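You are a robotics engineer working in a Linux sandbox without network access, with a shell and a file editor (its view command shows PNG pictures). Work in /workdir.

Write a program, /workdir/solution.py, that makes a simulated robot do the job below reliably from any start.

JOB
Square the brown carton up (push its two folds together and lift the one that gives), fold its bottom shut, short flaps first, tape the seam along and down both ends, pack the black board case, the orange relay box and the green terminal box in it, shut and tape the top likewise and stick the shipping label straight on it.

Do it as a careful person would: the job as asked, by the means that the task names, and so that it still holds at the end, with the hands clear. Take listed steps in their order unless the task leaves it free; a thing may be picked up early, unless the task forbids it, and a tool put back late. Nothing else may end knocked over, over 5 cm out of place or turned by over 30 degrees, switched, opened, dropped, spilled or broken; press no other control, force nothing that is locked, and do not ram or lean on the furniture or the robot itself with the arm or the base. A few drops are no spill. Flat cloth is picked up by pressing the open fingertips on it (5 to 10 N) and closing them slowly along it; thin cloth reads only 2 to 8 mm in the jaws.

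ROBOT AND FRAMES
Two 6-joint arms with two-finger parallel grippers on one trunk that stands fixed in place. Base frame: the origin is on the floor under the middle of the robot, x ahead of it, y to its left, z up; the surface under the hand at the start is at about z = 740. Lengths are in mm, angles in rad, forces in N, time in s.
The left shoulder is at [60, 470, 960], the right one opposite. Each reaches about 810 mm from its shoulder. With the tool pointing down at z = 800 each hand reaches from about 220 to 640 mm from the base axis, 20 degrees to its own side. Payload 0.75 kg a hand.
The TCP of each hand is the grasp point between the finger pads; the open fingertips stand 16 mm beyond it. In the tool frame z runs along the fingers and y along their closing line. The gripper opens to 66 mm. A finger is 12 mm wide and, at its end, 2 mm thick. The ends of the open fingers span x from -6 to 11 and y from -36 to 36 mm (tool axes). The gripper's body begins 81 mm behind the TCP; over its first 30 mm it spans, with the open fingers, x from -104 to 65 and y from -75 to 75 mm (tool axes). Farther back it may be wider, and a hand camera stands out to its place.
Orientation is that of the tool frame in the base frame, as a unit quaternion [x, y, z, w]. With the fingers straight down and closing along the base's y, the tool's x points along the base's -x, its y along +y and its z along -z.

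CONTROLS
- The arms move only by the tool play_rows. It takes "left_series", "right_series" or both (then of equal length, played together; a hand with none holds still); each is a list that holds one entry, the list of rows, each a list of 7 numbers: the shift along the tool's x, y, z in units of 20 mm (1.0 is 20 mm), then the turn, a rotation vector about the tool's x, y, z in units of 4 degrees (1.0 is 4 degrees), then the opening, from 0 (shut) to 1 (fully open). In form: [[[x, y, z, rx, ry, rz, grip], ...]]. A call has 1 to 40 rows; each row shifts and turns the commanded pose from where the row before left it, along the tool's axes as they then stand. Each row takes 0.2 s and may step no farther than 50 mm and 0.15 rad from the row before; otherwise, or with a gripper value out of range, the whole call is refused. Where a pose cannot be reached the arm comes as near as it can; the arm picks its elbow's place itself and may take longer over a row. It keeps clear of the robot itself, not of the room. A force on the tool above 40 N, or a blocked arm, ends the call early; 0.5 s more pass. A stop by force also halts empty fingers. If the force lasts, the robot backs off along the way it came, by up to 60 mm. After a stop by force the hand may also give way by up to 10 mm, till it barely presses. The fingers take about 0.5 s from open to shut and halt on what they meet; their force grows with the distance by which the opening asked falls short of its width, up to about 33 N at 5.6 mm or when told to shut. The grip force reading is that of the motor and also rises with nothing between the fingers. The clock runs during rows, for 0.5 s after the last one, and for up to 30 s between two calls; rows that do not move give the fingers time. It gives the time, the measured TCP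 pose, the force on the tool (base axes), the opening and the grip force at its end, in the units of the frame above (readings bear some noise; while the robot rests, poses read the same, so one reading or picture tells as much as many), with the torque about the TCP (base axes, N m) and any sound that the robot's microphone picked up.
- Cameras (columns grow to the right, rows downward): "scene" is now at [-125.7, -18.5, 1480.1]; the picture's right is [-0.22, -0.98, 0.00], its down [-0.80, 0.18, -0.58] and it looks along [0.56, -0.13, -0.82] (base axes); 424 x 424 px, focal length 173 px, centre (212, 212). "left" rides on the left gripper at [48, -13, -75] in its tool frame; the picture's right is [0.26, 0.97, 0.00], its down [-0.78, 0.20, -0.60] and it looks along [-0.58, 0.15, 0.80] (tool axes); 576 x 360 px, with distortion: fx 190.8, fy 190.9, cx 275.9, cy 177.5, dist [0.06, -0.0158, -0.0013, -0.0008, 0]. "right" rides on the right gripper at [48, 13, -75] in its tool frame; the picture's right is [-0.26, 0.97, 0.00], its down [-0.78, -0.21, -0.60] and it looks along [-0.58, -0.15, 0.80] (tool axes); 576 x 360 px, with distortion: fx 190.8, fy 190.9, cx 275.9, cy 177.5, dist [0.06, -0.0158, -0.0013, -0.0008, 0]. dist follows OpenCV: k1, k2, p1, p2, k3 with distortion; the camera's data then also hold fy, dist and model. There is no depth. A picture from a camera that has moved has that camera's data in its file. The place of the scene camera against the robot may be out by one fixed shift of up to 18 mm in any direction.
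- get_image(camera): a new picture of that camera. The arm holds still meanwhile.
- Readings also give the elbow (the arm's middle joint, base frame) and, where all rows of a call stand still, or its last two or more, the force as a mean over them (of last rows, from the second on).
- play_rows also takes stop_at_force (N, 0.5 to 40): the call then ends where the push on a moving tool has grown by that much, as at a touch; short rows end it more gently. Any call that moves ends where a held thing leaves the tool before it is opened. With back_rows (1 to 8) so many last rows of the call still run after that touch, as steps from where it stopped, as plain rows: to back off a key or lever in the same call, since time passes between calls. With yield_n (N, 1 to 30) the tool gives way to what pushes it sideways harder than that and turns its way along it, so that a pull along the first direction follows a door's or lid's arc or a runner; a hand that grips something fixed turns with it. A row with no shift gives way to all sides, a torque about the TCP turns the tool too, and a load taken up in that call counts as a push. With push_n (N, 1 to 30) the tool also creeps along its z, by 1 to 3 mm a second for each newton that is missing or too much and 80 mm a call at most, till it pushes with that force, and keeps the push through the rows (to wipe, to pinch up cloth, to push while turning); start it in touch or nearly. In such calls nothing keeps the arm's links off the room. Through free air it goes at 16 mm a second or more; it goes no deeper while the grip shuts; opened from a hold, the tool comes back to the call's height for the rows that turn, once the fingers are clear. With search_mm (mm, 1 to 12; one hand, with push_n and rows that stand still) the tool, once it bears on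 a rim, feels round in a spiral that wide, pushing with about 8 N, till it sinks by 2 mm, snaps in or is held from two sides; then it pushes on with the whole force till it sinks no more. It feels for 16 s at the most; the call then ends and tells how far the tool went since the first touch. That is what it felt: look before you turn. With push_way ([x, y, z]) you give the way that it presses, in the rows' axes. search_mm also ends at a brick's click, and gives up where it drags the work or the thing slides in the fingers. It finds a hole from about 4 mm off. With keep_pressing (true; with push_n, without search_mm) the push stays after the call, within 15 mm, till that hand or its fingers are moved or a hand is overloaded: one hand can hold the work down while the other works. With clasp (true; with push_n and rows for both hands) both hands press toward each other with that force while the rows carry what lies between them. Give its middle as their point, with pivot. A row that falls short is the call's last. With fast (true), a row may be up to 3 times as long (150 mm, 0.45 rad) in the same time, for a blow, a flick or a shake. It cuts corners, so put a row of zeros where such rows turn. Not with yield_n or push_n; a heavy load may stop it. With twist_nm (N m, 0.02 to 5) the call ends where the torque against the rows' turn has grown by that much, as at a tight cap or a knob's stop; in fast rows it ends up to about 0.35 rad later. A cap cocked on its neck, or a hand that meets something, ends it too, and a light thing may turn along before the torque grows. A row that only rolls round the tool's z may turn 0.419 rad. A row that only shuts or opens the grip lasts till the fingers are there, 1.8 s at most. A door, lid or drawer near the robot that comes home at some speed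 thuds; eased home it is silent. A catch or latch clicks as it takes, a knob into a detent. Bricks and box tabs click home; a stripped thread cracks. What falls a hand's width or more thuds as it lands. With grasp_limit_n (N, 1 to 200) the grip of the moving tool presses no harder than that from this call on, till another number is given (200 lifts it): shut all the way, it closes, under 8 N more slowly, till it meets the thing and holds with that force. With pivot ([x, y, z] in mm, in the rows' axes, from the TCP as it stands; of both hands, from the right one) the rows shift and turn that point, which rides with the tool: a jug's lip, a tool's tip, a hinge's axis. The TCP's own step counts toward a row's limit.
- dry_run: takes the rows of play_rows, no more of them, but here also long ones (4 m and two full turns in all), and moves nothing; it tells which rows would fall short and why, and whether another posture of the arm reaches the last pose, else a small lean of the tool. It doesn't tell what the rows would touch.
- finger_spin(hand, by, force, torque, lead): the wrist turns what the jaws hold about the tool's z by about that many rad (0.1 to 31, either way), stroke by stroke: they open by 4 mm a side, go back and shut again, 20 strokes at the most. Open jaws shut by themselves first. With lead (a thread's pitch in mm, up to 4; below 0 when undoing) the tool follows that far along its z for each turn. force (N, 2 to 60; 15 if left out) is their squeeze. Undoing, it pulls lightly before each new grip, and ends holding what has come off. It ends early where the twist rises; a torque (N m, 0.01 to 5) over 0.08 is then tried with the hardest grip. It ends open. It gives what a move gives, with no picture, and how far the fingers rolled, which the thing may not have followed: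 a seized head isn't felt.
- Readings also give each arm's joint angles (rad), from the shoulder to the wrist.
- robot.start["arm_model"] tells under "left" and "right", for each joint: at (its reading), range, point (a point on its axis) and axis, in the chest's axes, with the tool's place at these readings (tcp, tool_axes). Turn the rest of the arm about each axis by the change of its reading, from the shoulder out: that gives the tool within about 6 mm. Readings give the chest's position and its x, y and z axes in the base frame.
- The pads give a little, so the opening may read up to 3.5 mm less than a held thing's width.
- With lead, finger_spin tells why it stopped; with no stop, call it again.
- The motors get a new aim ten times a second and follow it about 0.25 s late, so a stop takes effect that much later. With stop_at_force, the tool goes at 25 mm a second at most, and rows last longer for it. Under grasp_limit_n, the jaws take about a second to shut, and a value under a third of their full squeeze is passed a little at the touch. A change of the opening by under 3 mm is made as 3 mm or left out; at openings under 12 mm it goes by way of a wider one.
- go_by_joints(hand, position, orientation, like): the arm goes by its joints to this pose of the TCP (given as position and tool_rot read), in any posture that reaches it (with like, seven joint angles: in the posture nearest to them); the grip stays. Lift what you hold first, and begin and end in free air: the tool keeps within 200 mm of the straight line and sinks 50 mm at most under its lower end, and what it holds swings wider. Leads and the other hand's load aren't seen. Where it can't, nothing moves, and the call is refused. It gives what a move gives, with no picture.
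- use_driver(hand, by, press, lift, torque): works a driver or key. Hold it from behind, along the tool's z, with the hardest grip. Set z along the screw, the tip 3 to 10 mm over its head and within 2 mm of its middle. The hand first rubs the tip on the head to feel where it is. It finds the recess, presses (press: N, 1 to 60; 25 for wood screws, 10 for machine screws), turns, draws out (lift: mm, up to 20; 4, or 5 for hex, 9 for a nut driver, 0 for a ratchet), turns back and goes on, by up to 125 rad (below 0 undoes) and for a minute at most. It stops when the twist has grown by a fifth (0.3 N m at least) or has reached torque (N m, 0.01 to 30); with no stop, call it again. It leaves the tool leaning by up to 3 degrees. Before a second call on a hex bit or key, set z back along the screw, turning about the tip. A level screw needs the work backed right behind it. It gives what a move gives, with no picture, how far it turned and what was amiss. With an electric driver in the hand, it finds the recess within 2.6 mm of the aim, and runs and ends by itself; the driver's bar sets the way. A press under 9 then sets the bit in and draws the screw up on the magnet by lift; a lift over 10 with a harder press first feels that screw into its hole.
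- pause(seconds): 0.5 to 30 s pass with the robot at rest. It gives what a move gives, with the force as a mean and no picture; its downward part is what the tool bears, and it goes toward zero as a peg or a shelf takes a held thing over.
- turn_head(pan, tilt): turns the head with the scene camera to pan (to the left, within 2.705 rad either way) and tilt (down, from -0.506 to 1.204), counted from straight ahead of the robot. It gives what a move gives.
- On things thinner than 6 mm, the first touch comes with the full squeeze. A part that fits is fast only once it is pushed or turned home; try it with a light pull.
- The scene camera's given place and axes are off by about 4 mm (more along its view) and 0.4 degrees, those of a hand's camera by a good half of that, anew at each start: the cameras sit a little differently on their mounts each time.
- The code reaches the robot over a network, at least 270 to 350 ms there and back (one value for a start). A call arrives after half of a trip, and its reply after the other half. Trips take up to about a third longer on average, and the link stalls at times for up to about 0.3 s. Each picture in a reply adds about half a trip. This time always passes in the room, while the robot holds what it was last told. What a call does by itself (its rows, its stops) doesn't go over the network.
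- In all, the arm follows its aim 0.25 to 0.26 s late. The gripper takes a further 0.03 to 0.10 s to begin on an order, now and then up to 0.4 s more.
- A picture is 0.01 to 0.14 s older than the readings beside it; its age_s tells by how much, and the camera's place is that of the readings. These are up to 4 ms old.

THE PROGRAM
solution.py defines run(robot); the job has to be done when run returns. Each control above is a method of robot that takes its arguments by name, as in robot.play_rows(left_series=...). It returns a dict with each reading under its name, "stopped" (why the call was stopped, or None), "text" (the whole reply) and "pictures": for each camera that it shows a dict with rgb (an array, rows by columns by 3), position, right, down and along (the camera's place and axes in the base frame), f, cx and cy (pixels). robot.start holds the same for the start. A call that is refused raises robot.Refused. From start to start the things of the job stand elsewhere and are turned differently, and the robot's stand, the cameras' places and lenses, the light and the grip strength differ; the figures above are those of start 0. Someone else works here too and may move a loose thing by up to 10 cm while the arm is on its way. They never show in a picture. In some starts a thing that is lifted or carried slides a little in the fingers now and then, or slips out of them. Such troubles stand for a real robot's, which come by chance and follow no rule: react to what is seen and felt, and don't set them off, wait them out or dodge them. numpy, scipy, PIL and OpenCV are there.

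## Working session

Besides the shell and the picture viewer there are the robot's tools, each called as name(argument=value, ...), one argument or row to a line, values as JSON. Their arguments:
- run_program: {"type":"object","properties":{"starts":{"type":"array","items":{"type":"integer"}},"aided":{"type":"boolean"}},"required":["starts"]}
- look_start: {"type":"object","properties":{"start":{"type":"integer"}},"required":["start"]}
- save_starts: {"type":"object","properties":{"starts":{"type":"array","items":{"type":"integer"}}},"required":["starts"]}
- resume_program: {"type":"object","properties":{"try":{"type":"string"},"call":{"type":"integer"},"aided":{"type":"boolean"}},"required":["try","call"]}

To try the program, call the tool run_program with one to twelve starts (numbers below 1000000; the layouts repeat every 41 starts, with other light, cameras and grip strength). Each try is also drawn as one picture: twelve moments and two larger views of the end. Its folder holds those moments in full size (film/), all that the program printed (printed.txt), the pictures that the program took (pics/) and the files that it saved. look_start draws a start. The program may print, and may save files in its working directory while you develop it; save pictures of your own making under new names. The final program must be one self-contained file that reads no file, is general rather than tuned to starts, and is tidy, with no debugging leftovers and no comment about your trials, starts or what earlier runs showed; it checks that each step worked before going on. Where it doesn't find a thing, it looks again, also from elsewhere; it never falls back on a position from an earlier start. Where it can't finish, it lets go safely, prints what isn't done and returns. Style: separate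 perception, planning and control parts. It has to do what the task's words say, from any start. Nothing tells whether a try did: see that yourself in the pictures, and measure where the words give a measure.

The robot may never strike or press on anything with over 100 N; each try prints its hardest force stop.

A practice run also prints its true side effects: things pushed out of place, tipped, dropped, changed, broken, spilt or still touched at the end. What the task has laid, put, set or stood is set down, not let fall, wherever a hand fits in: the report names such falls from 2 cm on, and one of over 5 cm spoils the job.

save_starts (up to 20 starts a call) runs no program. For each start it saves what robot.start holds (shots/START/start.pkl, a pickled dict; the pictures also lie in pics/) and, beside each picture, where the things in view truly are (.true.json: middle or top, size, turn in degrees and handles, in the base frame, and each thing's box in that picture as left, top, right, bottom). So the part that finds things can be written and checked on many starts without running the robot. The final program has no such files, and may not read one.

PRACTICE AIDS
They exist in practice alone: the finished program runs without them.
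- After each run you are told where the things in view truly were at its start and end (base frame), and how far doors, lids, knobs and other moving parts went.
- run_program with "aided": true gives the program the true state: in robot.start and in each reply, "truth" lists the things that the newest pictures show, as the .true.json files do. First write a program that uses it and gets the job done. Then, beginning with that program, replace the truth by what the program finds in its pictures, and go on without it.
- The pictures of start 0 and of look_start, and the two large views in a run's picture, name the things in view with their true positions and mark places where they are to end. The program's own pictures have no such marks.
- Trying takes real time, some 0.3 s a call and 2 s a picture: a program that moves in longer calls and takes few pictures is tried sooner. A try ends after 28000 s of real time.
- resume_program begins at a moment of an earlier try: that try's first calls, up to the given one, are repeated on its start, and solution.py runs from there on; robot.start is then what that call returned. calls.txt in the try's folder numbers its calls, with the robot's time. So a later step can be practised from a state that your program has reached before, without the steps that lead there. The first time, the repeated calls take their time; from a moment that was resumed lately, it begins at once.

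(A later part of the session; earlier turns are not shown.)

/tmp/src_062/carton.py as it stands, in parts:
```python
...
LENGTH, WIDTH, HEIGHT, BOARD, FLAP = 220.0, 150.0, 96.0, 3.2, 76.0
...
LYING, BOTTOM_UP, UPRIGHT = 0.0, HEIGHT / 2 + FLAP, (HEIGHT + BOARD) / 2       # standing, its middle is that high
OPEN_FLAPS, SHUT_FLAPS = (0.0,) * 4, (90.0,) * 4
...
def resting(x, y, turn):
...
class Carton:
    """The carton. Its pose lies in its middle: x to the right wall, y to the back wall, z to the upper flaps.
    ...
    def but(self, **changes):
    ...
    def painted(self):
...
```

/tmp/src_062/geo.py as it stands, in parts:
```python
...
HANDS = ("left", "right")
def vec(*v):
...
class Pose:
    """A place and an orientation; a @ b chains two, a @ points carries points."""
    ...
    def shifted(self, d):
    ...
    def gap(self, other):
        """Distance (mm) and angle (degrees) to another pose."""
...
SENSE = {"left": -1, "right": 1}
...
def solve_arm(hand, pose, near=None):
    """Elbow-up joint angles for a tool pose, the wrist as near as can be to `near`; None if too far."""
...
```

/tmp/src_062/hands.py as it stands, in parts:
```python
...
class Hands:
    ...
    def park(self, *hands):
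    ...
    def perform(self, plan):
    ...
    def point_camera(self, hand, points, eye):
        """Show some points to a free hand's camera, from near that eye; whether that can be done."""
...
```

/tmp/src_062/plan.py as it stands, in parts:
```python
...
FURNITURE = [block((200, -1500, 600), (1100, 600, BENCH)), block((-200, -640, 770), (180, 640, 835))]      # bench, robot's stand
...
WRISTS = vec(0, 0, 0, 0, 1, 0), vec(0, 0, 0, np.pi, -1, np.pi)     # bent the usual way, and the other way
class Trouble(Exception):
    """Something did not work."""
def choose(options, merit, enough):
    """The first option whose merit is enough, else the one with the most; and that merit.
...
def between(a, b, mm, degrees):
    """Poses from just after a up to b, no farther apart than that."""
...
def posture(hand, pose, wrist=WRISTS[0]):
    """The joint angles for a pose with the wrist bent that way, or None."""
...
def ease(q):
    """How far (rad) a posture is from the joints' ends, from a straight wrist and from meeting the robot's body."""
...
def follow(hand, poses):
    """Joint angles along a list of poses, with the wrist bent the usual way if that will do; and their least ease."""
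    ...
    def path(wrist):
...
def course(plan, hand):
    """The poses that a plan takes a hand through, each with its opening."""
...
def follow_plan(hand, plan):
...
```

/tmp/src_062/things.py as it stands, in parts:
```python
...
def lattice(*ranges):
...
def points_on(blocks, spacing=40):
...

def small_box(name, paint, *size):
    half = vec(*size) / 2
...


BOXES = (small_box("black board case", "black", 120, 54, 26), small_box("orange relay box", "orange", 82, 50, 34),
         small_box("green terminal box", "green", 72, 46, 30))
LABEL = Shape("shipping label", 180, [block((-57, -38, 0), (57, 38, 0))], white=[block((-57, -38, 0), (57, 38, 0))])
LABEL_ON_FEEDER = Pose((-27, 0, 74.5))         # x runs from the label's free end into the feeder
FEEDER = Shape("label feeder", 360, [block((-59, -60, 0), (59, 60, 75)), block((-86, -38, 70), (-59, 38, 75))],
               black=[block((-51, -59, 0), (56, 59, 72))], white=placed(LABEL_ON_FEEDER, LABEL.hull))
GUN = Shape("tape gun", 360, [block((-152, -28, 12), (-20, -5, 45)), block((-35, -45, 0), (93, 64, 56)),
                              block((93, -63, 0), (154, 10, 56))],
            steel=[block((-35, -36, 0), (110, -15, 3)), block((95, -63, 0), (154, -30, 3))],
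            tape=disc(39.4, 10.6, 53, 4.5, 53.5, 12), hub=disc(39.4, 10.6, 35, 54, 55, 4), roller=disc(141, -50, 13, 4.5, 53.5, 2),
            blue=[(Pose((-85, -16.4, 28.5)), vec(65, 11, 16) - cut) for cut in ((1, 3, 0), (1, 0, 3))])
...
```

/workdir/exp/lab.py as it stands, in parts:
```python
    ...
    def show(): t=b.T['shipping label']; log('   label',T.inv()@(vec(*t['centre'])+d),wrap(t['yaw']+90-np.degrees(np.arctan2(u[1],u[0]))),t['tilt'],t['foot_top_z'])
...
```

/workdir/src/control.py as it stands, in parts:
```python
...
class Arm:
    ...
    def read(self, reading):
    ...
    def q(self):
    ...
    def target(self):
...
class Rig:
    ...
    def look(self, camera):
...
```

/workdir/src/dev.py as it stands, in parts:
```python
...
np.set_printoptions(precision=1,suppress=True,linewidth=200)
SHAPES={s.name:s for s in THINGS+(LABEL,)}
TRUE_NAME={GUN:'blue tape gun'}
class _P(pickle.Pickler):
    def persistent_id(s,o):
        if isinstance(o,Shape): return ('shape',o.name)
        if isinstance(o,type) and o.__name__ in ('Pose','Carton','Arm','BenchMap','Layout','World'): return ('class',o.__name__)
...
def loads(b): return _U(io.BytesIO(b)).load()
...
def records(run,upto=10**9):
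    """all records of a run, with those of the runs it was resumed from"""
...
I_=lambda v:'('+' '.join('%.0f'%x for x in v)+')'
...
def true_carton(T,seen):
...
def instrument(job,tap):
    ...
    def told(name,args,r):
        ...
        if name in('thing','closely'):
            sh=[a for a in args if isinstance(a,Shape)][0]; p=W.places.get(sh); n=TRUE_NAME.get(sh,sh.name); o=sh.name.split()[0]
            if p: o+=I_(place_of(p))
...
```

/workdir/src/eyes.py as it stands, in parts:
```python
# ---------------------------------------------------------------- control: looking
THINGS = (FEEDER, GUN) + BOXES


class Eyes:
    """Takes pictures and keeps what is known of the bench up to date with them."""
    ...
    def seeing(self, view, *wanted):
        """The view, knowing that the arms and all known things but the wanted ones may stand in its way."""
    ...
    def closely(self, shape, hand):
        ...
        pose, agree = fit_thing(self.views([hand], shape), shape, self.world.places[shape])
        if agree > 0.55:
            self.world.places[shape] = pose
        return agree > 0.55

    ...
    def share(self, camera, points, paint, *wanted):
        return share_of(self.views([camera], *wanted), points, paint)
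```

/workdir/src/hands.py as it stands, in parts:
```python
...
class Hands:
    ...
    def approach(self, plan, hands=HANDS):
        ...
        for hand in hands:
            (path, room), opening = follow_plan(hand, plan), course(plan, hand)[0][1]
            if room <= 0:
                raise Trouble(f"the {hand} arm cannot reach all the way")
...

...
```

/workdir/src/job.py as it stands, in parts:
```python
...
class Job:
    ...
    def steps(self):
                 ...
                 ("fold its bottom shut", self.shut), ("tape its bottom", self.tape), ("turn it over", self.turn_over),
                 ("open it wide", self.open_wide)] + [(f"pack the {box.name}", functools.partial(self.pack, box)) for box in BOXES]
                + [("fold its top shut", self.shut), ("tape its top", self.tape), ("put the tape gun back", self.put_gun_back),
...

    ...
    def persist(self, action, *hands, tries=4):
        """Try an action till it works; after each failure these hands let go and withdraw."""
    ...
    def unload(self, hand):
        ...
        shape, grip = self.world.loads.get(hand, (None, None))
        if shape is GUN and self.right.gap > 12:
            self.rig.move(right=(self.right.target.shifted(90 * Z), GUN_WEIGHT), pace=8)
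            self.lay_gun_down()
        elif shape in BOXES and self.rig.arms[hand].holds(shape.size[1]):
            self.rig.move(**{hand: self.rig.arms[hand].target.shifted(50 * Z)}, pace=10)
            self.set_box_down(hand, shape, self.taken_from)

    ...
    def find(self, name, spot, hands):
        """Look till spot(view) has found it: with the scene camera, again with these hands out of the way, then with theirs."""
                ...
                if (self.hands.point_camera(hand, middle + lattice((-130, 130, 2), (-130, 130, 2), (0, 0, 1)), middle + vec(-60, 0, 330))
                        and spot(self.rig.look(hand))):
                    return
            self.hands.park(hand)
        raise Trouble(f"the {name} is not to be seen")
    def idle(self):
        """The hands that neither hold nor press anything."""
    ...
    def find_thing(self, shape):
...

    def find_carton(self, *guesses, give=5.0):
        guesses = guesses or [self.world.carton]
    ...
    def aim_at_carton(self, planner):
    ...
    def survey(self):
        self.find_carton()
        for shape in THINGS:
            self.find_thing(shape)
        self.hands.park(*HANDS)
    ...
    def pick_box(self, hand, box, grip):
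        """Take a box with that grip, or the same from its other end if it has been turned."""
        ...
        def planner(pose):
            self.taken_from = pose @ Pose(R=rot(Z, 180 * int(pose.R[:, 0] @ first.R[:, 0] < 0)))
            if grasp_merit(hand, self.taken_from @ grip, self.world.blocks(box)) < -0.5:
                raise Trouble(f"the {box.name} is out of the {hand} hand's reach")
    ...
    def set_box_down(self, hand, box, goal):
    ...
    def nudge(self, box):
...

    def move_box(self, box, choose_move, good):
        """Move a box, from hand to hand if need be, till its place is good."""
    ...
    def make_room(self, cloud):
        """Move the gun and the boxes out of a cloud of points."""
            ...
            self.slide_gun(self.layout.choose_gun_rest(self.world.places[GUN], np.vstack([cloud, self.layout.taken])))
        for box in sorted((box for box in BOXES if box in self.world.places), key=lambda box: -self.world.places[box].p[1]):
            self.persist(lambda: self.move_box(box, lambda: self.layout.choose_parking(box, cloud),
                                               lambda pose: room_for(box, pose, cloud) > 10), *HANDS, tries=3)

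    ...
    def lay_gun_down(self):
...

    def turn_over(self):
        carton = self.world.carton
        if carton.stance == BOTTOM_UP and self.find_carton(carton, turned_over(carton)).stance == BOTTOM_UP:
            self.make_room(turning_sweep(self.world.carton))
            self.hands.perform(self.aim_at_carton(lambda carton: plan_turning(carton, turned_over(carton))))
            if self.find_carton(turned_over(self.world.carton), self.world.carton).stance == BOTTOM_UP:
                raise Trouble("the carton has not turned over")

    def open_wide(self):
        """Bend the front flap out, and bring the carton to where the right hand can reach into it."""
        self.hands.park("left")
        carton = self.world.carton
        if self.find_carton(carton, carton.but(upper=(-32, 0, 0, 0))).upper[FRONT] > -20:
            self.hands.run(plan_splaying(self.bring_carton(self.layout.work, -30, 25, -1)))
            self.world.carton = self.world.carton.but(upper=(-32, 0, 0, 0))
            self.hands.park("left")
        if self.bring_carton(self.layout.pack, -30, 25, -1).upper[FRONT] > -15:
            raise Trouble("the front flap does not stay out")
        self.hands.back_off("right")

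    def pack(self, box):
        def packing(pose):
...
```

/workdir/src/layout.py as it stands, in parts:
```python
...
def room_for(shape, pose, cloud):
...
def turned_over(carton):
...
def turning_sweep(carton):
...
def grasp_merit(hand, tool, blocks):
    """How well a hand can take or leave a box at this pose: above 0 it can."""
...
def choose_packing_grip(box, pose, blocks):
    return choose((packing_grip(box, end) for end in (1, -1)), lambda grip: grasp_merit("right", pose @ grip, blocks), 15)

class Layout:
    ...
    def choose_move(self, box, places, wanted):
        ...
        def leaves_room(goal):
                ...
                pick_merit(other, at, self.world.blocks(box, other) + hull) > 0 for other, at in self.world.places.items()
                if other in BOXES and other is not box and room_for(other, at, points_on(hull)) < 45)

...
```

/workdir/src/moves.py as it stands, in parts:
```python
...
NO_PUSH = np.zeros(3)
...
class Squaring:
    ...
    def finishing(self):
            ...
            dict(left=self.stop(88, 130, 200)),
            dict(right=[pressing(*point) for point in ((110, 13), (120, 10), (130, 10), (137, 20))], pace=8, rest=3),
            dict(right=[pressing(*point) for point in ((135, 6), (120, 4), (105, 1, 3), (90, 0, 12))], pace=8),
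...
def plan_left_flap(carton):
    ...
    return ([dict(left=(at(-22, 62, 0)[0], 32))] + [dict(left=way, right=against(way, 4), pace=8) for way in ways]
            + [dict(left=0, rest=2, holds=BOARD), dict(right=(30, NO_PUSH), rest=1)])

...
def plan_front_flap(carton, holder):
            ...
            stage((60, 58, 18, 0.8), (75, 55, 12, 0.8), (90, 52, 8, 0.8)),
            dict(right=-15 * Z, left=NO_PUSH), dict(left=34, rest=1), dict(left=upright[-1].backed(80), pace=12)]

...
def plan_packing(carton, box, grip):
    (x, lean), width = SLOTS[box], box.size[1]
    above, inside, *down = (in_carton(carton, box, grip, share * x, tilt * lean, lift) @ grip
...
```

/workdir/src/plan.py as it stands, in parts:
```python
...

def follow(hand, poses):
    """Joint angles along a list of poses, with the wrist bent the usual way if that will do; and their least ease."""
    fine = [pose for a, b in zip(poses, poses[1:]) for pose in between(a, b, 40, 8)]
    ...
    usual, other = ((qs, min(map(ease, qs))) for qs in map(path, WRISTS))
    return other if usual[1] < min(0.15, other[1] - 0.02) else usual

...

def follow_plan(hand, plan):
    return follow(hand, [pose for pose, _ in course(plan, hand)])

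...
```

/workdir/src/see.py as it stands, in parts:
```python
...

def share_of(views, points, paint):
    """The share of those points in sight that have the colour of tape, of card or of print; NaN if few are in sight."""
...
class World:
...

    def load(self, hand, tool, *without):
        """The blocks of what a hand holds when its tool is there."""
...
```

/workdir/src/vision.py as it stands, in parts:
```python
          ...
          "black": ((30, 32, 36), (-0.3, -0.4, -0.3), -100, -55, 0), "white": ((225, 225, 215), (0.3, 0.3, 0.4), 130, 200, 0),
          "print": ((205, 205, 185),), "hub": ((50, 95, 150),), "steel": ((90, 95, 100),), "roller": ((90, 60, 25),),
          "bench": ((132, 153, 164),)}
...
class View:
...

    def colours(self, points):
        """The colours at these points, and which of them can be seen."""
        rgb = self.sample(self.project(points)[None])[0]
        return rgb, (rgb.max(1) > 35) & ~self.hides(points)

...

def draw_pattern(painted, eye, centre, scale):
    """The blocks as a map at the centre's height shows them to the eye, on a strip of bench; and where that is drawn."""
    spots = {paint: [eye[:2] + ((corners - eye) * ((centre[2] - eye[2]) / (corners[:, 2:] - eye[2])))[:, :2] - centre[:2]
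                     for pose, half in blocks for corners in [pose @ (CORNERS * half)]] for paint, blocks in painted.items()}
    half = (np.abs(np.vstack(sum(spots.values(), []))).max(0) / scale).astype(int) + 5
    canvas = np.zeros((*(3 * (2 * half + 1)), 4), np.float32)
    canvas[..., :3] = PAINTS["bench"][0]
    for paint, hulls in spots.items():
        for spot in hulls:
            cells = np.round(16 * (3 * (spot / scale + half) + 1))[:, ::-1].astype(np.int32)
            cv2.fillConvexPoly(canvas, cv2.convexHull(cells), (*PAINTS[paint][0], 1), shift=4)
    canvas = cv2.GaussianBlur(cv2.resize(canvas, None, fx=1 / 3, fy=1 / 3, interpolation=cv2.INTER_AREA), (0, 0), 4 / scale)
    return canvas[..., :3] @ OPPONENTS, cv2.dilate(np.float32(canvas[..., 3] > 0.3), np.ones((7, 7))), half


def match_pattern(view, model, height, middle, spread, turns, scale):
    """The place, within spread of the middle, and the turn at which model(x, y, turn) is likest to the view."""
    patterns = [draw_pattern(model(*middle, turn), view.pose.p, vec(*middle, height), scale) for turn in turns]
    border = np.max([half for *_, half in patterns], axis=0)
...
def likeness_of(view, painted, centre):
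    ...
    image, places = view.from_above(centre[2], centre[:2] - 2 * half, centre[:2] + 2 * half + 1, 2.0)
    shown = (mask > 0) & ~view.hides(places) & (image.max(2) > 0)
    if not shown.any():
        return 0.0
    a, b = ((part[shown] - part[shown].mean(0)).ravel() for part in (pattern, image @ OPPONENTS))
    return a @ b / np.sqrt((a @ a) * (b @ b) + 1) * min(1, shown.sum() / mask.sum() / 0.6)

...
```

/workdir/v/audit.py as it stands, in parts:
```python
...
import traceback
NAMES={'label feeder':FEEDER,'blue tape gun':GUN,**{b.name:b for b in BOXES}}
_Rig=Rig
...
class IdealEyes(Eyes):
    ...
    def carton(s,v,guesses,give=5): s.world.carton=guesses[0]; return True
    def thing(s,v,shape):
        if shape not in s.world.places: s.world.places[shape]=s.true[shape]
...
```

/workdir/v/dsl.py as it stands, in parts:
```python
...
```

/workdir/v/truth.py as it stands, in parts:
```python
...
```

View /workdir/v/a.png

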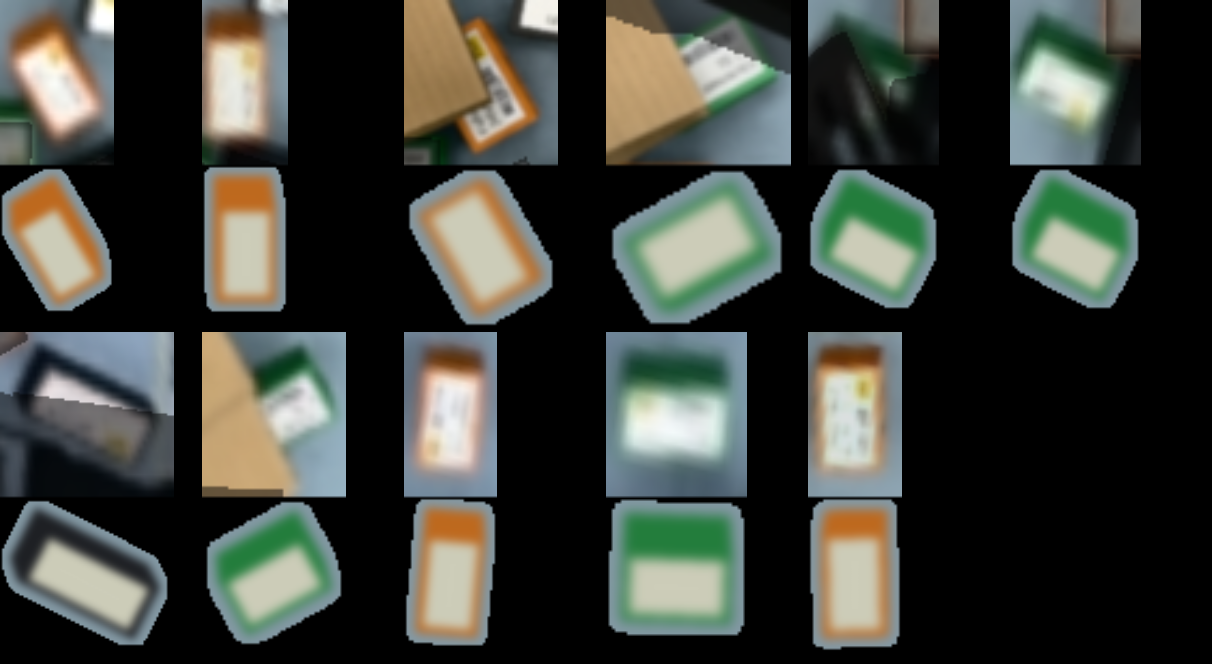

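```bash
cd /workdir && cat > /tmp/e2.py <<'EOF'
import sys; sys.path.insert(0,'/workdir/v')
from ed import *
redef('vision','def draw_pattern(','''
def draw_pattern(painted, eye, centre, scale):
    """The blocks as a map at the centre's height shows them to the eye, on a strip of bench; and where that is drawn."""
    spots = []
    for paint, blocks in painted.items():
        for light, shown in ((1 if paint == "card" else 0.62, CORNERS), (1, CORNERS[1::2])):
            for pose, half in blocks:
                rays = pose @ (shown * half) - eye
                spots.append(((eye + rays * (centre[2] - eye[2]) / rays[:, 2:] - centre)[:, :2], light * vec(*PAINTS[paint][0])))
    half = (np.abs(np.vstack([spot for spot, _ in spots])).max(0) / scale).astype(int) + 5
    canvas = np.zeros((*(3 * (2 * half + 1)), 4), np.float32)
    canvas[..., :3] = PAINTS["bench"][0]
    for spot, colour in spots:
        cells = np.round(16 * (3 * (spot / scale + half) + 1))[:, ::-1].astype(np.int32)
        cv2.fillConvexPoly(canvas, cv2.convexHull(cells), (*colour, 1), shift=4)
    canvas = cv2.GaussianBlur(cv2.resize(canvas, None, fx=1 / 3, fy=1 / 3, interpolation=cv2.INTER_AREA), (0, 0), 4 / scale)
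    return canvas[..., :3] @ OPPONENTS, cv2.dilate(np.float32(canvas[..., 3] > 0.3), np.ones((7, 7))), half
''')
sub('vision','"print": ((205, 205, 185),)','"print": ((235, 237, 230),)','''    shown = (mask > 0) & ~view.hides(places) & (image.max(2) > 0)
''','''    shown = (mask > 0) & ~view.hides(places) & (image.max(2) > 0)
    image = cv2.GaussianBlur(image, (0, 0), 1.0)
''')
EOF
python3 /tmp/e2.py; cat > /tmp/t1.py <<'EOF'
exec(open('/workdir/v/dsl.py').read())
import collections
res=[]
T=[d for d in DS if d['name']=='thing' and d['true'] is not None and d['run'][:3]=='065']; del DS
for i,d in enumerate(T):
    v=V(d); sh=d['shape']
    if i%3 and sh is GUN: continue
    regs=[(d['true'][0][:2]+7,vec(40,40))]+([BENCH_PARTS[i%4]] if i%2 else [])
    for reg in regs:
        p,l=search_thing(v,sh,*reg); e=err(d,p); ok=np.hypot(*e[:2])<20 and abs(e[2])<15
        if d['map'] and d['map'].free(p.p[None])<=-10: continue
        f,a=fit_thing([v],sh,p); res.append((d['run'],d['n'],sh.name,v.camera,ok,l,d['seen'],e,err(d,f),a))
G=collections.defaultdict(list)
for r in res: G[r[2][:6],r[3]=='scene',bool(r[4])].append(r)
for k in sorted(G):
    rs=sorted(G[k],key=lambda r:r[5]*(1 if k[2] else -1)); print(k,len(rs),' '.join('%.2f/%.2f(%s#%d)'%(r[5],r[9],r[0].replace('_start','_')[4:],r[1]) for r in rs[:3]),'med %.2f/%.2f'%(np.median([r[5] for r in rs]),np.median([r[9] for r in rs])),*([np.std([r[j] for r in rs],0) for j in (7,8)] if k[2] else []))
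EOF
time timeout 550 python3 /tmp/t1.py
```

```text
('black ', False, False) 18 0.57/0.09(2#546) 0.55/0.07(2#518) 0.55/0.08(2#490) med 0.27/0.07
('black ', True, False) 28 0.72/0.27(1#46) 0.51/0.01(8#47) 0.50/0.02(25#47) med 0.30/0.29
('black ', True, True) 65 0.77/0.92(2#376) 0.89/0.28(13#306) 0.91/0.28(13#110) med 0.94/0.49 [1.9 4.2 0.9] [1.7 4.5 0.7]
('green ', True, False) 23 0.67/0.00(2#378) 0.56/0.17(1#71) 0.56/0.17(1#71) med 0.24/0.00
('green ', True, True) 72 0.85/0.56(14#189) 0.85/0.56(14#214) 0.85/0.55(14#163) med 0.92/0.56 [2.1 4.8 1.4] [1.9 4.8 1.3]
('label ', True, False) 3 0.66/0.20(14#44) 0.57/0.22(3#44) 0.55/0.03(27#44) med 0.57/0.20
('label ', True, True) 8 0.89/0.77(19#43) 0.89/0.77(19#43) 0.89/0.99(3#44) med 0.90/0.86 [1.7 4.3 0.4] [1.6 4.2 0.3]
('orange', False, False) 2 0.05/0.00(14#94) 0.02/0.10(19#119) med 0.04/0.05
('orange', False, True) 9 0.88/0.99(19#119) 0.90/1.00(14#185) 0.90/1.00(14#185) med 0.91/1.00 [0.9 2.4 0.6] [1.  2.7 0.6]
('orange', True, False) 45 0.69/0.00(3#47) 0.55/0.00(13#477) 0.55/0.00(13#538) med 0.30/0.00
('orange', True, True) 98 0.62/0.60(1#319) 0.68/0.51(1#318) 0.84/0.79(19#114) med 0.90/0.73 [2.6 4.  1. ] [2.4 3.8 0.8]
('tape g', True, False) 5 0.56/0.07(14#54) 0.48/0.04(27#130) 0.43/0.24(2#266) med 0.43/0.19
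('tape g', True, True) 40 0.88/0.55(13#198) 0.89/0.57(13#198) 0.89/0.96(1#312) med 0.92/0.93 [3.7 3.9 1.6] [3.5 3.7 0.7]
real	2m54.504s
user	2m46.570s
sys	0m11.087s
```

```bash
cd /workdir && ./lg 58 | awk '/^@8/{f=1} /^@11/{f=0} f' | grep -E 'share|^@|J ' ; cat v/show.py | head -30
```

```text
@8 pack the black board case (#313, 785 s, cpu 39)
#345 J R(475 -513 1367) e(-9 -0 151)45 g53.4 |black (490 -517 1331) y162 t94
*356 share right print nan
@9 pack the orange relay box (#356, 882 s, cpu 41)
#376 J R(484 -513 1216) e(11 -2 -156)46
*393 share right print nan
@10 pack the green terminal box (#393, 972 s, cpu 43)
*430 share right print nan
"""show.py RUN cols scale calls... [o]  (o: overlay what the world held after the look); a:b ranges; cameras by s/l/r suffix"""
import sys; sys.path.insert(0,'/workdir/v')
from lib import *
run,cols,sc=sys.argv[1],int(sys.argv[2]),float(sys.argv[3]); a=sys.argv[4:]; over='o' in a; zoom=[float(x[1:]) for x in a if x[0]=='z']; at=[vec(*map(float,x[1:].split(','))) for x in a if x[0]=='@']
a=[x for x in a if x[0] not in 'oz@']
def want(n,cam):
    for x in a:
        c=x[-1] if x[-1] in 'slr' else None; x=x.rstrip('slr')
        if (c is None or c==cam[0]) and (int(x.split(':')[0] or 0)<=n<=int(x.split(':')[1] or 9999) if ':' in x else int(x)==n): return True
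pics={}; after={}
for r in records(run):
    if r[0]=='start': start0=r[2]
    if r[0]=='call' and r[2]=='get_image' and want(r[1],r[3]['camera']): pics[r[1]]=(r[3]['camera'],r[4]['pictures'][r[3]['camera']])
    if r[0]=='eye':
        for n in range(r[3],r[1]+1):
            if n in pics and (n>r[3] or r[7]): after[n]=r[6]
W,H=int(576*sc),int(360*sc); ims=[]
for n,(cam,p) in pics.items():
    im=p['rgb']; M=np.array([[sc,0,(sc-1)/2],[0,sc,(sc-1)/2]]); v=View(p); focus=at[0] if at else vec(420,-150,800)
    if n in after:
        job=Job(types.SimpleNamespace(start=start0)); restore(job,after[n]); v=View(p,job.rig.mounts[cam],job.rig.arms.get(cam))
    if cam=='scene' or zoom:
        u=v.project(focus[None])[0]; k=W/(p['f']*(1000 if cam=='scene' and not zoom else zoom[0])/np.linalg.norm(focus-v.pose.p)); M=np.array([[k,0,W/2-k*u[0]],[0,k,H/2-k*u[1]]])
    if cam!='scene' and p['down'][2]>-.3: M=-M; M[:,2]+=(W,H)
    im=cv2.warpAffine(im,M,(W,H),flags=cv2.INTER_CUBIC)
    if over and n in after:
        Wd=job.world; models=[s.painted(pose) for s,pose in Wd.places.items()]+[s.painted(job.rig.arms[h].pose@g.inv()) for h,(s,g) in Wd.loads.items()]+([Wd.carton.painted()] if Wd.carton else [])
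        for m in models:
            for paint in m:
                o=Outline(m,paint,v.pose.p,[],8.); P=o.points[(o.points-v.pose.p)@v.pose.R[:,2]>10]
```

```bash
cd /workdir && python3 v/show.py 58 3 0.75 356 393 430; ./lg 58 | awk '/^@8/{f=1} /^@9/{f=0} f' | cut -c1-120 | tail -22
```

```text
[356, 393, 430]
#337 R(301 -23 833) e(-2 1 0)0
#338 R(301 -24 795) e(-1 -1 -0)1
#339 R(303 -22 797) e(-0 1 1)1
#340 R(304 -23 797) e(1 -0 1)1
#341 R(303 -23 768) e(0 -0 0)0
#342 R(303 -24 767) e(0 -1 -1)1 g53.4
#343 R(304 -23 817) e(1 -0 -0)0 F(2 4 -7) g53.4 |black (340 -41 804) y155 t0
#344 R(485 -511 1213) e(1 1 -3)0 g53.4 |black (469 -513 1175) y-5 t49
#345 J R(475 -513 1367) e(-9 -0 151)45 g53.4 |black (490 -517 1331) y162 t94
#346 R(344 -239 965) e(1 -0 0)0 g53.4 |black (379 -254 950) y160 t1
#347 R(343 -239 964) e(0 -0 -0)0 g53.4
#348 scene
*348 carton up (383 -253 -110) a92 (-37 1 4 1) err(-0 3 -0 -0) a88 f0.85
#349 R(342 -238 963) e(-0 0 -1)0 F(-4 -3 -2) g53.4
#350 R(341 -238 819) e(-2 1 -0)0 F(2 0 3) g53.4 |black (377 -252 805) y160 t1
#351 R(363 -181 792) e(-1 1 -0)0 F(-4 -4 2) g53.4 |black (401 -191 780) y160 t22
#352 R(363 -181 785) e(0 2 1)0 F(-3 -2 3) g53.4 |black (402 -190 772) y160 t23
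#353 R(364 -180 785) e(0 2 1)0 |black (403 -188 760) y161 t0
#354 R(369 -194 808) e(-1 1 -0)0
#355 R(342 -238 964) e(-1 0 -0)0
#356 right
*356 share right print nan
```

View /workdir/v/a.png

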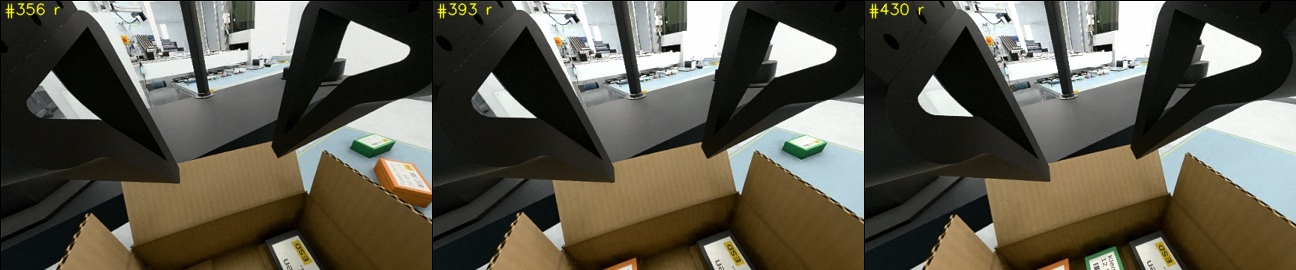

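```bash
cd /workdir && cat > /tmp/t3.py <<'EOF'
exec(open('/workdir/v/lib.py').read())
G=pickle.load(open('/tmp/gains.pkl','rb'))
for s in (1,2,5,8,13,14,25,27):
    run='065_start%d'%s; steps={r[2]:r[1] for r in reversed(list(records(run))) if r[0]=='step'}
    if 6 not in steps: continue
    last=None
    for n,name,job,a,k,N in looks(run,('carton',)):
        if n<=steps[6] or n>steps.get(8,9999) or a[0].camera!='scene': continue
        t=true_carton(N,set(N))
        if not t: continue
        up=t[1].p[2]<820
        if up==last: continue
        last=up; v=job.eyes.seeing(a[0],Carton); g=G[run,'scene']; v.rgb=np.minimum(v.rgb*g,255*g.min()).astype(np.float32)
        c=job.after.carton.but(stance=BOTTOM_UP,upper=SHUT_FLAPS); o=''
        for pts in (tape_spots(c)[0],c.top@lattice((-90,90,10),(-50,50,2),(0,0,1))):
            rgb,seen=v.colours(pts); r=rgb[seen]
            o+=' n%.2f %s b/r %s'%(seen.mean(),I_(np.median(r,0)),np.round(np.percentile(r[:,2]/r[:,0],(5,50,95)),2).tolist()) if len(r) else ' -'
        print(s,n,'upright' if up else 'bottomup',o)
for n,name,job,a,k,N in looks('058_start17',('share',),(430,)):
    v=job.rig.look('right'); im=v.rgb*G['058_start17','right']; 
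    for nm,u in dict(wall=(300,280),floor=(300,330),flap=(250,250),).items(): print(nm,im[359-u[1],575-u[0]])
    sub_=im[:60,150:420].reshape(-1,3); print(np.percentile(sub_[:,2]/sub_[:,0],(1,5,25,50)).round(2).tolist(),np.percentile(sub_[:,1]/sub_[:,0],(1,5,25,50)).round(2).tolist())
    save(cv2.resize(im[:80,130:450][::-1,::-1].clip(0,255).astype(np.uint8),None,fx=3,fy=3))
EOF
python3 /tmp/t3.py
```

```text
1 311 bottomup  n1.00 (198 131 40) b/r [0.16, 0.2, 0.23] n1.00 (189 155 107) b/r [0.56, 0.57, 0.58]
1 346 upright  n1.00 (86 62 25) b/r [0.22, 0.3, 0.51] n1.00 (105 80 44) b/r [0.37, 0.41, 0.57]
1 401 bottomup  n1.00 (199 131 41) b/r [0.19, 0.21, 0.22] n1.00 (189 155 108) b/r [0.56, 0.57, 0.57]Traceback (most recent call last):
  File "/tmp/t3.py", line 9, in <module>
    t=true_carton(N,set(N))
  File "dev", line 75, in true_carton
KeyError: 'brown carton left wall'
```

```bash
cd /workdir && cat > /tmp/t4.py <<'EOF'
exec(open('/workdir/v/lib.py').read())
def both(plan):
    poses=[p for p,_ in course(plan,'right')]; fine=[p for a,b in zip(poses,poses[1:]) for p in between(a,b,40,8)]; o=[]
    for w in WRISTS:
        qs=[posture('right',poses[0],w)]
        for p in fine:
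            if ease(qs[-1])>0: qs.append(solve_arm('right',p,qs[-1]))
        i=np.argmin([ease(q) for q in qs]); o.append('%.2f %s->%s'%(ease(qs[i]),I_(np.degrees(qs[0])),I_(np.degrees(qs[i])) if qs[i] is not None else None))
    return o
for x in (365,385,435):
  c=Carton(vec(x,-255,-110),UPRIGHT,90,(-32,0,0,0))
  for b in BOXES:
    print(x,b.name[:5],*both(plan_packing(c,b,packing_grip(b,1))))
for b in BOXES[:1]:
  for t in (115,135,155,175,195):
    for end in (1,-1):
        g=packing_grip(b,end); q=follow('right',[resting(335,-35,t)@g]*2); print(t,end,I_(np.degrees(q[0][0])) if q[0][0] is not None else None,'%.1f'%grasp_merit('right',resting(335,-35,t)@g,FURNITURE[1:]))
EOF
python3 /tmp/t4.py; sed -n '/^JOINT_\|RANGE\|def joint_room/,+2p' src/geo.py | head -12
```

```text
365 black 0.12 (31 9 99 17 86 -132)->(30 29 112 45 46 -168) 0.21 (31 9 99 -163 -86 48)->(31 9 99 -163 -86 48)
365 orang 0.61 (31 9 99 17 86 -132)->(31 24 110 19 62 -140) -0.00 (31 9 99 -163 -86 48)->(32 30 109 -175 -72 54)
365 green 0.56 (31 9 99 17 86 -132)->(31 30 111 21 56 -143) 0.21 (31 9 99 -163 -86 48)->(31 9 99 -163 -86 48)
385 black 0.14 (30 13 95 17 87 -133)->(29 32 108 43 48 -167) 0.20 (30 13 95 -163 -87 47)->(30 13 95 -163 -87 47)
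385 orang 0.60 (30 13 95 17 87 -133)->(30 26 106 19 64 -141) -0.01 (30 13 95 -163 -87 47)->(31 32 104 -176 -74 53)
385 green 0.56 (30 13 95 17 87 -133)->(30 32 106 20 58 -143) 0.20 (30 13 95 -163 -87 47)->(30 13 95 -163 -87 47)
435 black 0.19 (27 21 83 16 92 -135)->(26 37 96 39 54 -164) 0.19 (27 21 83 -164 -92 45)->(27 21 83 -164 -92 45)
435 orang 0.54 (27 21 83 16 92 -135)->(28 39 92 2 79 -129) -0.05 (27 21 83 -164 -92 45)->(28 38 92 -178 -80 51)
435 green 0.56 (27 21 83 16 92 -135)->(27 38 94 18 65 -143) 0.19 (27 21 83 -164 -92 45)->(27 21 83 -164 -92 45)
115 1 (61 52 67 -18 75 133) 21.4
115 -1 (54 45 81 27 46 -78) 23.9
135 1 (61 50 72 -23 67 117) 23.9
135 -1 (54 47 77 27 55 -96) 23.9
155 1 (62 48 76 -26 58 101) 23.9
155 -1 (54 49 73 24 65 -113) 23.9
175 1 (61 46 80 -27 48 83) 23.9
175 -1 (54 51 69 20 73 -129) 22.5
195 1 (60 44 83 -25 40 63) 23.9
195 -1 (55 53 65 14 80 -145) 18.7
JOINT_LOW = vec(-3.054, -1.815, 0.035, -3.054, -1.833, -3.054)
JOINT_HIGH = vec(3.054, 1.222, 3.107, 3.054, 2.199, 3.054)

def joint_room(q):
    """How far (rad) the nearest joint is from its end, or the elbow from being stretched."""
    if q is None:
```

```bash
cd /workdir && cat > /tmp/e3.py <<'EOF'
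import sys; sys.path.insert(0,'/workdir/v')
from ed import *
# ---- boxes that lie any way up
redef('things','def small_box(','''
class Box(Shape):
    """A small box as it lies one way up; printed is the outward axis of its printed face, if that can show."""

    def __init__(self, name, paint, size, printed=None):
        self.paint, middle = paint, size[2] / 2 * Z
        body, face = [(Pose(middle), size / 2)], []
        if printed is not None:
            face = [(Pose(middle + printed * size / 2), size * vec(0.43, 0.39, 0.39) * (1 - printed))]
        super().__init__(name, 360 if printed is Y else 180, body, **{paint: body}, print=face)


def ways_to_lie(name, paint, length, width, height):
    """A box's shapes: with its print up, as it ought to lie, and the others in which it may land from a fall."""
    flat, on_side = vec(length, width, height), vec(length, height, width)
    return [Box(name, paint, *lie) for lie in ((flat, Z), (flat,), (on_side, Y), (on_side,))]
''')
s=open('/workdir/src/things.py').read(); i=s.index('BOXES = (small_box'); j=s.index('LABEL = Shape')
s=s[:i]+'''BOXES = {name: ways_to_lie(name, *looks) for name, *looks in (
    ("black board case", "black", 120, 54, 26), ("orange relay box", "orange", 82, 50, 34), ("green terminal box", "green", 72, 46, 30))}
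'''+s[j:]; open('/workdir/src/things.py','w').write(s)
sub('vision','''    return a @ b / np.sqrt((a @ a) * (b @ b) + 1) * min''','''    return 2 * a @ b / (a @ a + b @ b + 1) * min''',
'''    def colours(self, points):
        """The colours at these points, and which of them can be seen."""
        rgb = self.sample(self.project(points)[None])[0]
        return rgb, (rgb.max(1) > 35) & ~self.hides(points)''','''    def colours(self, points, darkest=35):
        """The colours at these points, and which of them can be seen; what is too dark is taken for a part of the robot."""
        rgb = self.sample(self.project(points)[None])[0]
        return rgb, (rgb.max(1) > darkest) & ~self.hides(points)''')
redef('see','def share_of(','''
def share_of(view, points, paint):
    """The share of those points in sight that show a paint; NaN if few are in sight."""
    rgb, seen = view.colours(points, 12 if paint == "black" else 35)
    red, green, blue = rgb[seen].T
    shows = {"tape": blue < 0.36 * red, "lit tape": (blue < 0.3 * red) & (red > 125), "print": (blue > 0.75 * red) & (red > 80),
             "orange": green < 0.6 * red, "green": green > 1.3 * red, "black": (blue > 0.7 * red) & (red < 70)}[paint]
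    return shows.mean() if seen.sum() > len(points) / 4 else np.nan
''')
sub('see','''    def load(self, hand''','''    def box(self, name):
        """The shape in which a box lies on the bench; None if it is not known to lie there."""
        return next((box for box in BOXES[name] if box in self.places), None)

    def load(self, hand''')
sub('eyes','''THINGS = (FEEDER, GUN) + BOXES


''','','''        return share_of(self.views([camera], *wanted), points, paint)''','''        return share_of(*self.views([camera], *wanted), points, paint)''','''if agree > 0.55:
            self.world.places[shape] = pose
        return agree > 0.55''','''if agree > 0.45:
            self.world.places[shape] = pose
        return agree > 0.45''')
redef('eyes','    def thing(','''
    def thing(self, view, *shapes):
        """Find a thing, in the likest of these shapes, on the bench in a view: near where it was, else anywhere."""
        view, places, bench = self.seeing(view, *shapes), self.world.places, self.world.map
        regions = [(places[shape].p[:2], NEARBY) for shape in shapes if shape in places] + BENCH_PARTS
        finds = (max(((*search_thing(view, shape, *region), shape) for shape in shapes), key=lambda find: find[1]) for region in regions)
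        found, likeness = choose((find for find in finds if not bench or bench.free(find[0].p[None]) > -10), lambda find: find[1], 0.82)
        if likeness > 0.75:
            pose, _, shape = found
            fitted, agree = fit_thing([view], shape, pose)
            for other in shapes:
                places.pop(other, None)
            places[shape] = fitted if agree > 0.5 else pose
        return likeness > 0.75
''')
sub('moves','SLOTS[box], box.size[1]','SLOTS[box.name], box.size[1]')
sub('layout','if other in BOXES and other is not box','if isinstance(other, Box) and other is not box',
'''    return choose((packing_grip(box, end) for end in (1, -1)), lambda grip''','''    """The grip for packing a box, and its merit; at best the hand leans away from the robot, as it does in the carton."""
    away = 1 if pose.R[0, 0] > 0 else -1
    return choose((packing_grip(box, end) for end in (away, -away)), lambda grip''')
# ---- a loaded hand keeps its wrist
sub('plan','''def follow(hand, poses):
    """Joint angles along a list of poses, with the wrist bent the usual way if that will do; and their least ease."""''',
'''def follow(hand, poses, bent=0):
    """Joint angles along a list of poses, and their least ease.

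    The wrist is bent as the sign of bent says if that is possible, else the usual way if that will do."""''',
'''    return other if usual[1]''','''    kept = usual if bent > 0 else other
    if bent and kept[1] > 0.05:
        return kept
    return other if usual[1]''','''def follow_plan(hand, plan):
    return follow(hand, [pose for pose, _ in course(plan, hand)])''','''def follow_plan(hand, plan, bent=0):
    return follow(hand, [pose for pose, _ in course(plan, hand)], bent)''')
sub('hands','''            (path, room), opening = follow_plan(hand, plan), course(plan, hand)[0][1]
''','''            path, room = follow_plan(hand, plan, self.arms[hand].goal[4] * (hand in self.world.loads))
            opening = course(plan, hand)[0][1]
''')
# ---- small things in the moves
sub('moves','''            + [dict(left=0, rest=2, holds=BOARD), dict(right=(30, NO_PUSH), rest=1)])''',
'''            + [dict(left=at(86, 51, 0.35), pace=8), dict(left=0, rest=2, holds=BOARD), dict(right=(30, NO_PUSH), rest=1)])''',
'dict(left=34, rest=1)','dict(left=26, rest=1)','(130, 10), (137, 20))','(130, 10), (136, 17))')
# ---- the job
sub('job','''[(f"pack the {box.name}", functools.partial(self.pack, box)) for box in BOXES]''','''[(f"pack the {name}", functools.partial(self.pack, name)) for name in BOXES]''',
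'''        if shape is GUN and self.right.gap > 12:
            self.rig.move(right=(self.right.target.shifted(90 * Z), GUN_WEIGHT), pace=8)
            self.lay_gun_down()
        elif shape in BOXES and''','''        if shape is GUN and self.right.gap > 12:
            for rise in (90, 40, 0):
                with contextlib.suppress(Trouble):
                    self.rig.move(right=(self.right.target.shifted(rise * Z), GUN_WEIGHT), pace=8)
                    return self.lay_gun_down()
        elif isinstance(shape, Box) and''',
'''                        and spot(self.rig.look(hand))):
                    return
''','''                        and spot(self.rig.look(hand))):
                    return self.hands.park(hand)
''','''        for shape in THINGS:
''','''        for shape in [FEEDER, GUN] + [shapes[0] for shapes in reversed(BOXES.values())]:
''','''            if grasp_merit(hand, self.taken_from @ grip, self.world.blocks(box)) < -0.5:''',
'''            if pose.gap(first)[0] > 12 and grasp_merit(hand, self.taken_from @ grip, self.world.blocks(box)) < -0.5:''',
'''    def find_carton(self, *guesses''','''    def find_box(self, name):
        """Find a box, and give the shape in which it lies. A lost one may lie any way up, which only a close look tells."""
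        if box := self.world.box(name):
            with contextlib.suppress(Trouble):
                self.find_thing(box)
                return box
            del self.world.places[box]
        self.find(name, lambda view: self.eyes.thing(view, *BOXES[name]), self.idle())
        box = self.world.box(name)
        pose = self.world.places[box]
        for hand in sorted(self.idle(), key=lambda hand: SENSE[hand] * (pose.p[1] + 60)):
            if self.hands.point_camera(hand, pose @ points_on(box.hull), pose @ (210 * Z)):
                seen = self.eyes.thing(self.rig.look(hand), *BOXES[name])
                self.hands.park(hand)
                if seen:
                    break
        return self.world.box(name)

    def find_carton(self, *guesses''')
redef('job','    def move_box(','''
    def move_box(self, name, choose_move, good):
        """Move a box, from hand to hand if need be, till its place is good. Gives its shape."""
        for _ in range(6):
            box = self.find_box(name)
            pose = self.world.places[box]
            if good(box, pose):
                return box
            if not pick_merit(box, pose, self.world.blocks(box) + self.layout.fixed):
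                self.nudge(box)
                continue
            move = choose_move(box)
            if move is None:
                break
            hand, grip, goal = move
            self.pick_box(hand, box, grip)
            self.set_box_down(hand, box, goal)
            self.hands.park(hand)
        raise Trouble(f"there is no good place for the {name}")
''')
sub('job','''        for box in sorted((box for box in BOXES if box in self.world.places), key=lambda box: -self.world.places[box].p[1]):
            self.persist(lambda: self.move_box(box, lambda: self.layout.choose_parking(box, cloud),
                                               lambda pose: room_for(box, pose, cloud) > 10), *HANDS, tries=3)''',
'''        for name in sorted(filter(self.world.box, BOXES), key=lambda name: -self.world.places[self.world.box(name)].p[1]):
            self.persist(lambda: self.move_box(name, lambda box: self.layout.choose_parking(box, cloud),
                                               lambda box, pose: room_for(box, pose, cloud) > 10), *HANDS, tries=3)''')
redef('job','    def pack(','''
    def pack(self, name):
        def packing(box, pose):
            return choose_packing_grip(box, pose, self.world.blocks(box) + self.layout.fixed)

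        if self.find_carton().pose.gap(self.world.carton.but(place=self.layout.pack).pose)[0] > 30:
            self.open_wide()
        if not self.world.box(name) and self.is_packed(name):
            return
        box = self.move_box(name, self.layout.choose_handing, lambda box, pose: packing(box, pose)[1] > 3)
        grip = packing(box, self.world.places[box])[0]
        self.pick_box("right", box, grip)
        self.hands.perform(self.aim_at_carton(lambda carton: plan_packing(carton, box, grip)))
        del self.world.loads["right"]
        if not self.is_packed(name) and self.eyes.thing(self.rig.look("scene"), *BOXES[name]):
            raise Trouble(f"the {name} is not in the carton")

    def is_packed(self, name):
        """Whether the right hand's camera shows a box's paint in the carton."""
        inside = self.world.carton.pose @ lattice((-102, 102, 52), (-68, 68, 35), (-18, -18, 1))
        seen = (self.hands.point_camera("right", inside[::37], self.world.carton.top @ (200 * Z))
                and self.eyes.share("right", inside, BOXES[name][0].paint) > 0.02)
        self.hands.park("right")
        return seen
''')
redef('job','    def turn_over(','''
    def turn_over(self):
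        if self.find_stance() == BOTTOM_UP:
            self.make_room(turning_sweep(self.world.carton))
            self.hands.perform(self.aim_at_carton(lambda carton: plan_turning(carton, turned_over(carton))))
            self.world.carton = turned_over(self.world.carton)
            if self.find_stance() == BOTTOM_UP:
                raise Trouble("the carton has not turned over")

    def find_stance(self):
        """Which way up the carton with the taped bottom stands. Its outline is the same either way, but the tape tells."""
        self.hands.park(*HANDS)
        bottom_up = self.find_carton().but(stance=BOTTOM_UP, upper=SHUT_FLAPS)
        taped = self.eyes.share("scene", tape_spots(bottom_up)[0], "lit tape", Carton)
        if taped > 0.5:
            self.world.carton = bottom_up
        elif taped < 0.2 and self.world.carton.stance == BOTTOM_UP:
            self.world.carton = bottom_up.but(stance=UPRIGHT, upper=OPEN_FLAPS)
        return self.world.carton.stance
''')
sub('dev',"SHAPES={s.name:s for s in THINGS+(LABEL,)}","SHAPES={s.name:s for s in (FEEDER,GUN,LABEL)}|{n+'+'*i:s for n,ss in BOXES.items() for i,s in enumerate(ss)}",
"return ('shape',o.name)","return ('shape',[k for k,s in SHAPES.items() if s is o][0])",
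"sh=[a for a in args if isinstance(a,Shape)][0]; p=W.places.get(sh); n=TRUE_NAME.get(sh,sh.name); o=sh.name.split()[0]",
"shs=[a for a in args if isinstance(a,Shape)]; sh=([s for s in shs if s in W.places]+shs)[0]; p=W.places.get(sh); n=TRUE_NAME.get(sh,sh.name); o=sh.name.split()[0]+(str(BOXES[sh.name].index(sh) or '') if isinstance(sh,Box) else '')")
EOF
python3 /tmp/e3.py && sed -i "s/\*\*{b.name:b for b in BOXES}/**{n:b[0] for n,b in BOXES.items()}/; s/def thing(s,v,shape):/def thing(s,v,shape,*a):/" v/audit.py && ./lg 65_3 | awk '/^@5/{f=1} /^@6/{f=0} f' | grep -E '^\*|Trouble|! at' | cut -c1-150 | head -40
```

```text
*186 thing tape(478 -662 9) s0.87 f0.91
*187 thing tape(478 -662 9) s0.87 f0.91
*190 closely tape(478 -662 9) err(2 -6 -0) NO f0.54
*191 thing tape(478 -662 9) err(2 -6 0) s0.92 f0.90
*203 thing tape(462 -660 -9) s0.92 f0.97
*207 closely tape(459 -660 -9) err(-0 -5 -0) f0.64
*214 carton bu (354 -185 -69) a88 (90 90 90 90) err(3 -1 0 0) a87 f0.67 s0.37 f0.14
*218 gun_grip (2 1 0)(-1 -3 0) f0.45
*219 carton bu (353 -185 -68) a88 (90 90 90 90) err(3 -1 0 0) a87 f0.79
*229 gun_grip (0 1 2)(-0 -2 1) f0.67
*230 carton bu (354 -185 -69) a88 (90 90 90 90) err(3 -1 0 0) a87 f0.59 s0.37 f0.16
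*242 gun_grip (3 2 1)(1 -4 -0) f0.50
*243 carton bu (354 -185 -69) a88 (90 90 90 90) err(3 -1 0 0) a87 f0.69 s0.37 f0.33
*250 carton bu (353 -184 -69) a88 (90 90 90 90) err(2 -1 0 0) a87 f0.78
*261 gun_grip (2 2 -0)(1 -5 0) f0.65
*262 carton bu (353 -184 -69) a88 (90 90 90 90) err(2 -2 0 0) a87 NO f0.45 s0.47 f0.46
*263 carton bu (353 -184 -69) a88 (90 90 90 90) err(2 -2 0 0) a87 NO f0.44 s0.47 f0.46
! at find:2030 < find_carton:2044 < lay_tape:2304 < tape:2291
! Trouble: the carton is not to be seen
*277 carton bu (353 -185 -69) a87 (48 88 48 88) f0.59 f0.55 f0.57 f0.59 f0.58 f0.59 s0.53 f0.59 s0.42 f0.28 s0.46 f0.55 s0.46 f0.56 s0.47 f0.58 s0.54 
*281 carton bu (353 -184 -69) a87 (48 88 48 88) err(2 -1 0 0) a87 f0.64 s0.46 f0.60
*288 thing tape(469 -660 -5) s0.92 f0.97
*289 thing tape(469 -660 -5) s0.92 f0.97
*293 closely tape(465 -660 -5) err(-1 -5 -0) f0.64
*300 carton bu (356 -190 -69) a87 (90 90 90 90) err(3 -2 0 -0) a87 f0.64 s0.36 f0.63
*304 gun_grip (1 1 -1)(-1 -3 0) f0.49
*305 carton bu (355 -190 -68) a87 (90 90 90 90) err(3 -2 0 0) a87 f0.78
*316 gun_grip (-1 0 1)(0 -2 1) f0.67
*317 carton bu (355 -190 -68) a87 (90 90 90 90) err(3 -2 0 0) a87 NO f0.56 s0.37 f0.56
*318 carton bu (355 -190 -68) a87 (90 90 90 90) err(3 -2 0 0) a87 NO f0.58 s0.37 f0.58
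! at find:2030 < find_carton:2044 < lay_tape:2304 < tape:2291
! Trouble: the carton is not to be seen
*331 carton bu (354 -185 -68) a87 (90 90 90 90) f0.58 f0.54 f0.55 f0.57 f0.57 f0.58 s0.53 f0.58 s0.39 f0.27 s0.46 f0.54 s0.46 f0.52 s0.47 f0.53 s0.53 
*336 carton bu (354 -185 -68) a88 (90 90 90 90) err(3 -2 0 0) a87 f0.70 s0.46 f0.69
*343 thing tape(460 -656 -3) s0.92 f0.97
*344 thing tape(460 -656 -3) s0.91 f0.97
*347 closely tape(460 -656 -3) err(2 -5 -1) NO f0.51
*348 thing tape(461 -656 -3) err(3 -5 -1) s0.89 f0.95
*357 thing tape(460 -660 -9) s0.92 f0.96
*361 closely tape(457 -660 -9) err(-1 -5 -0) f0.64
```

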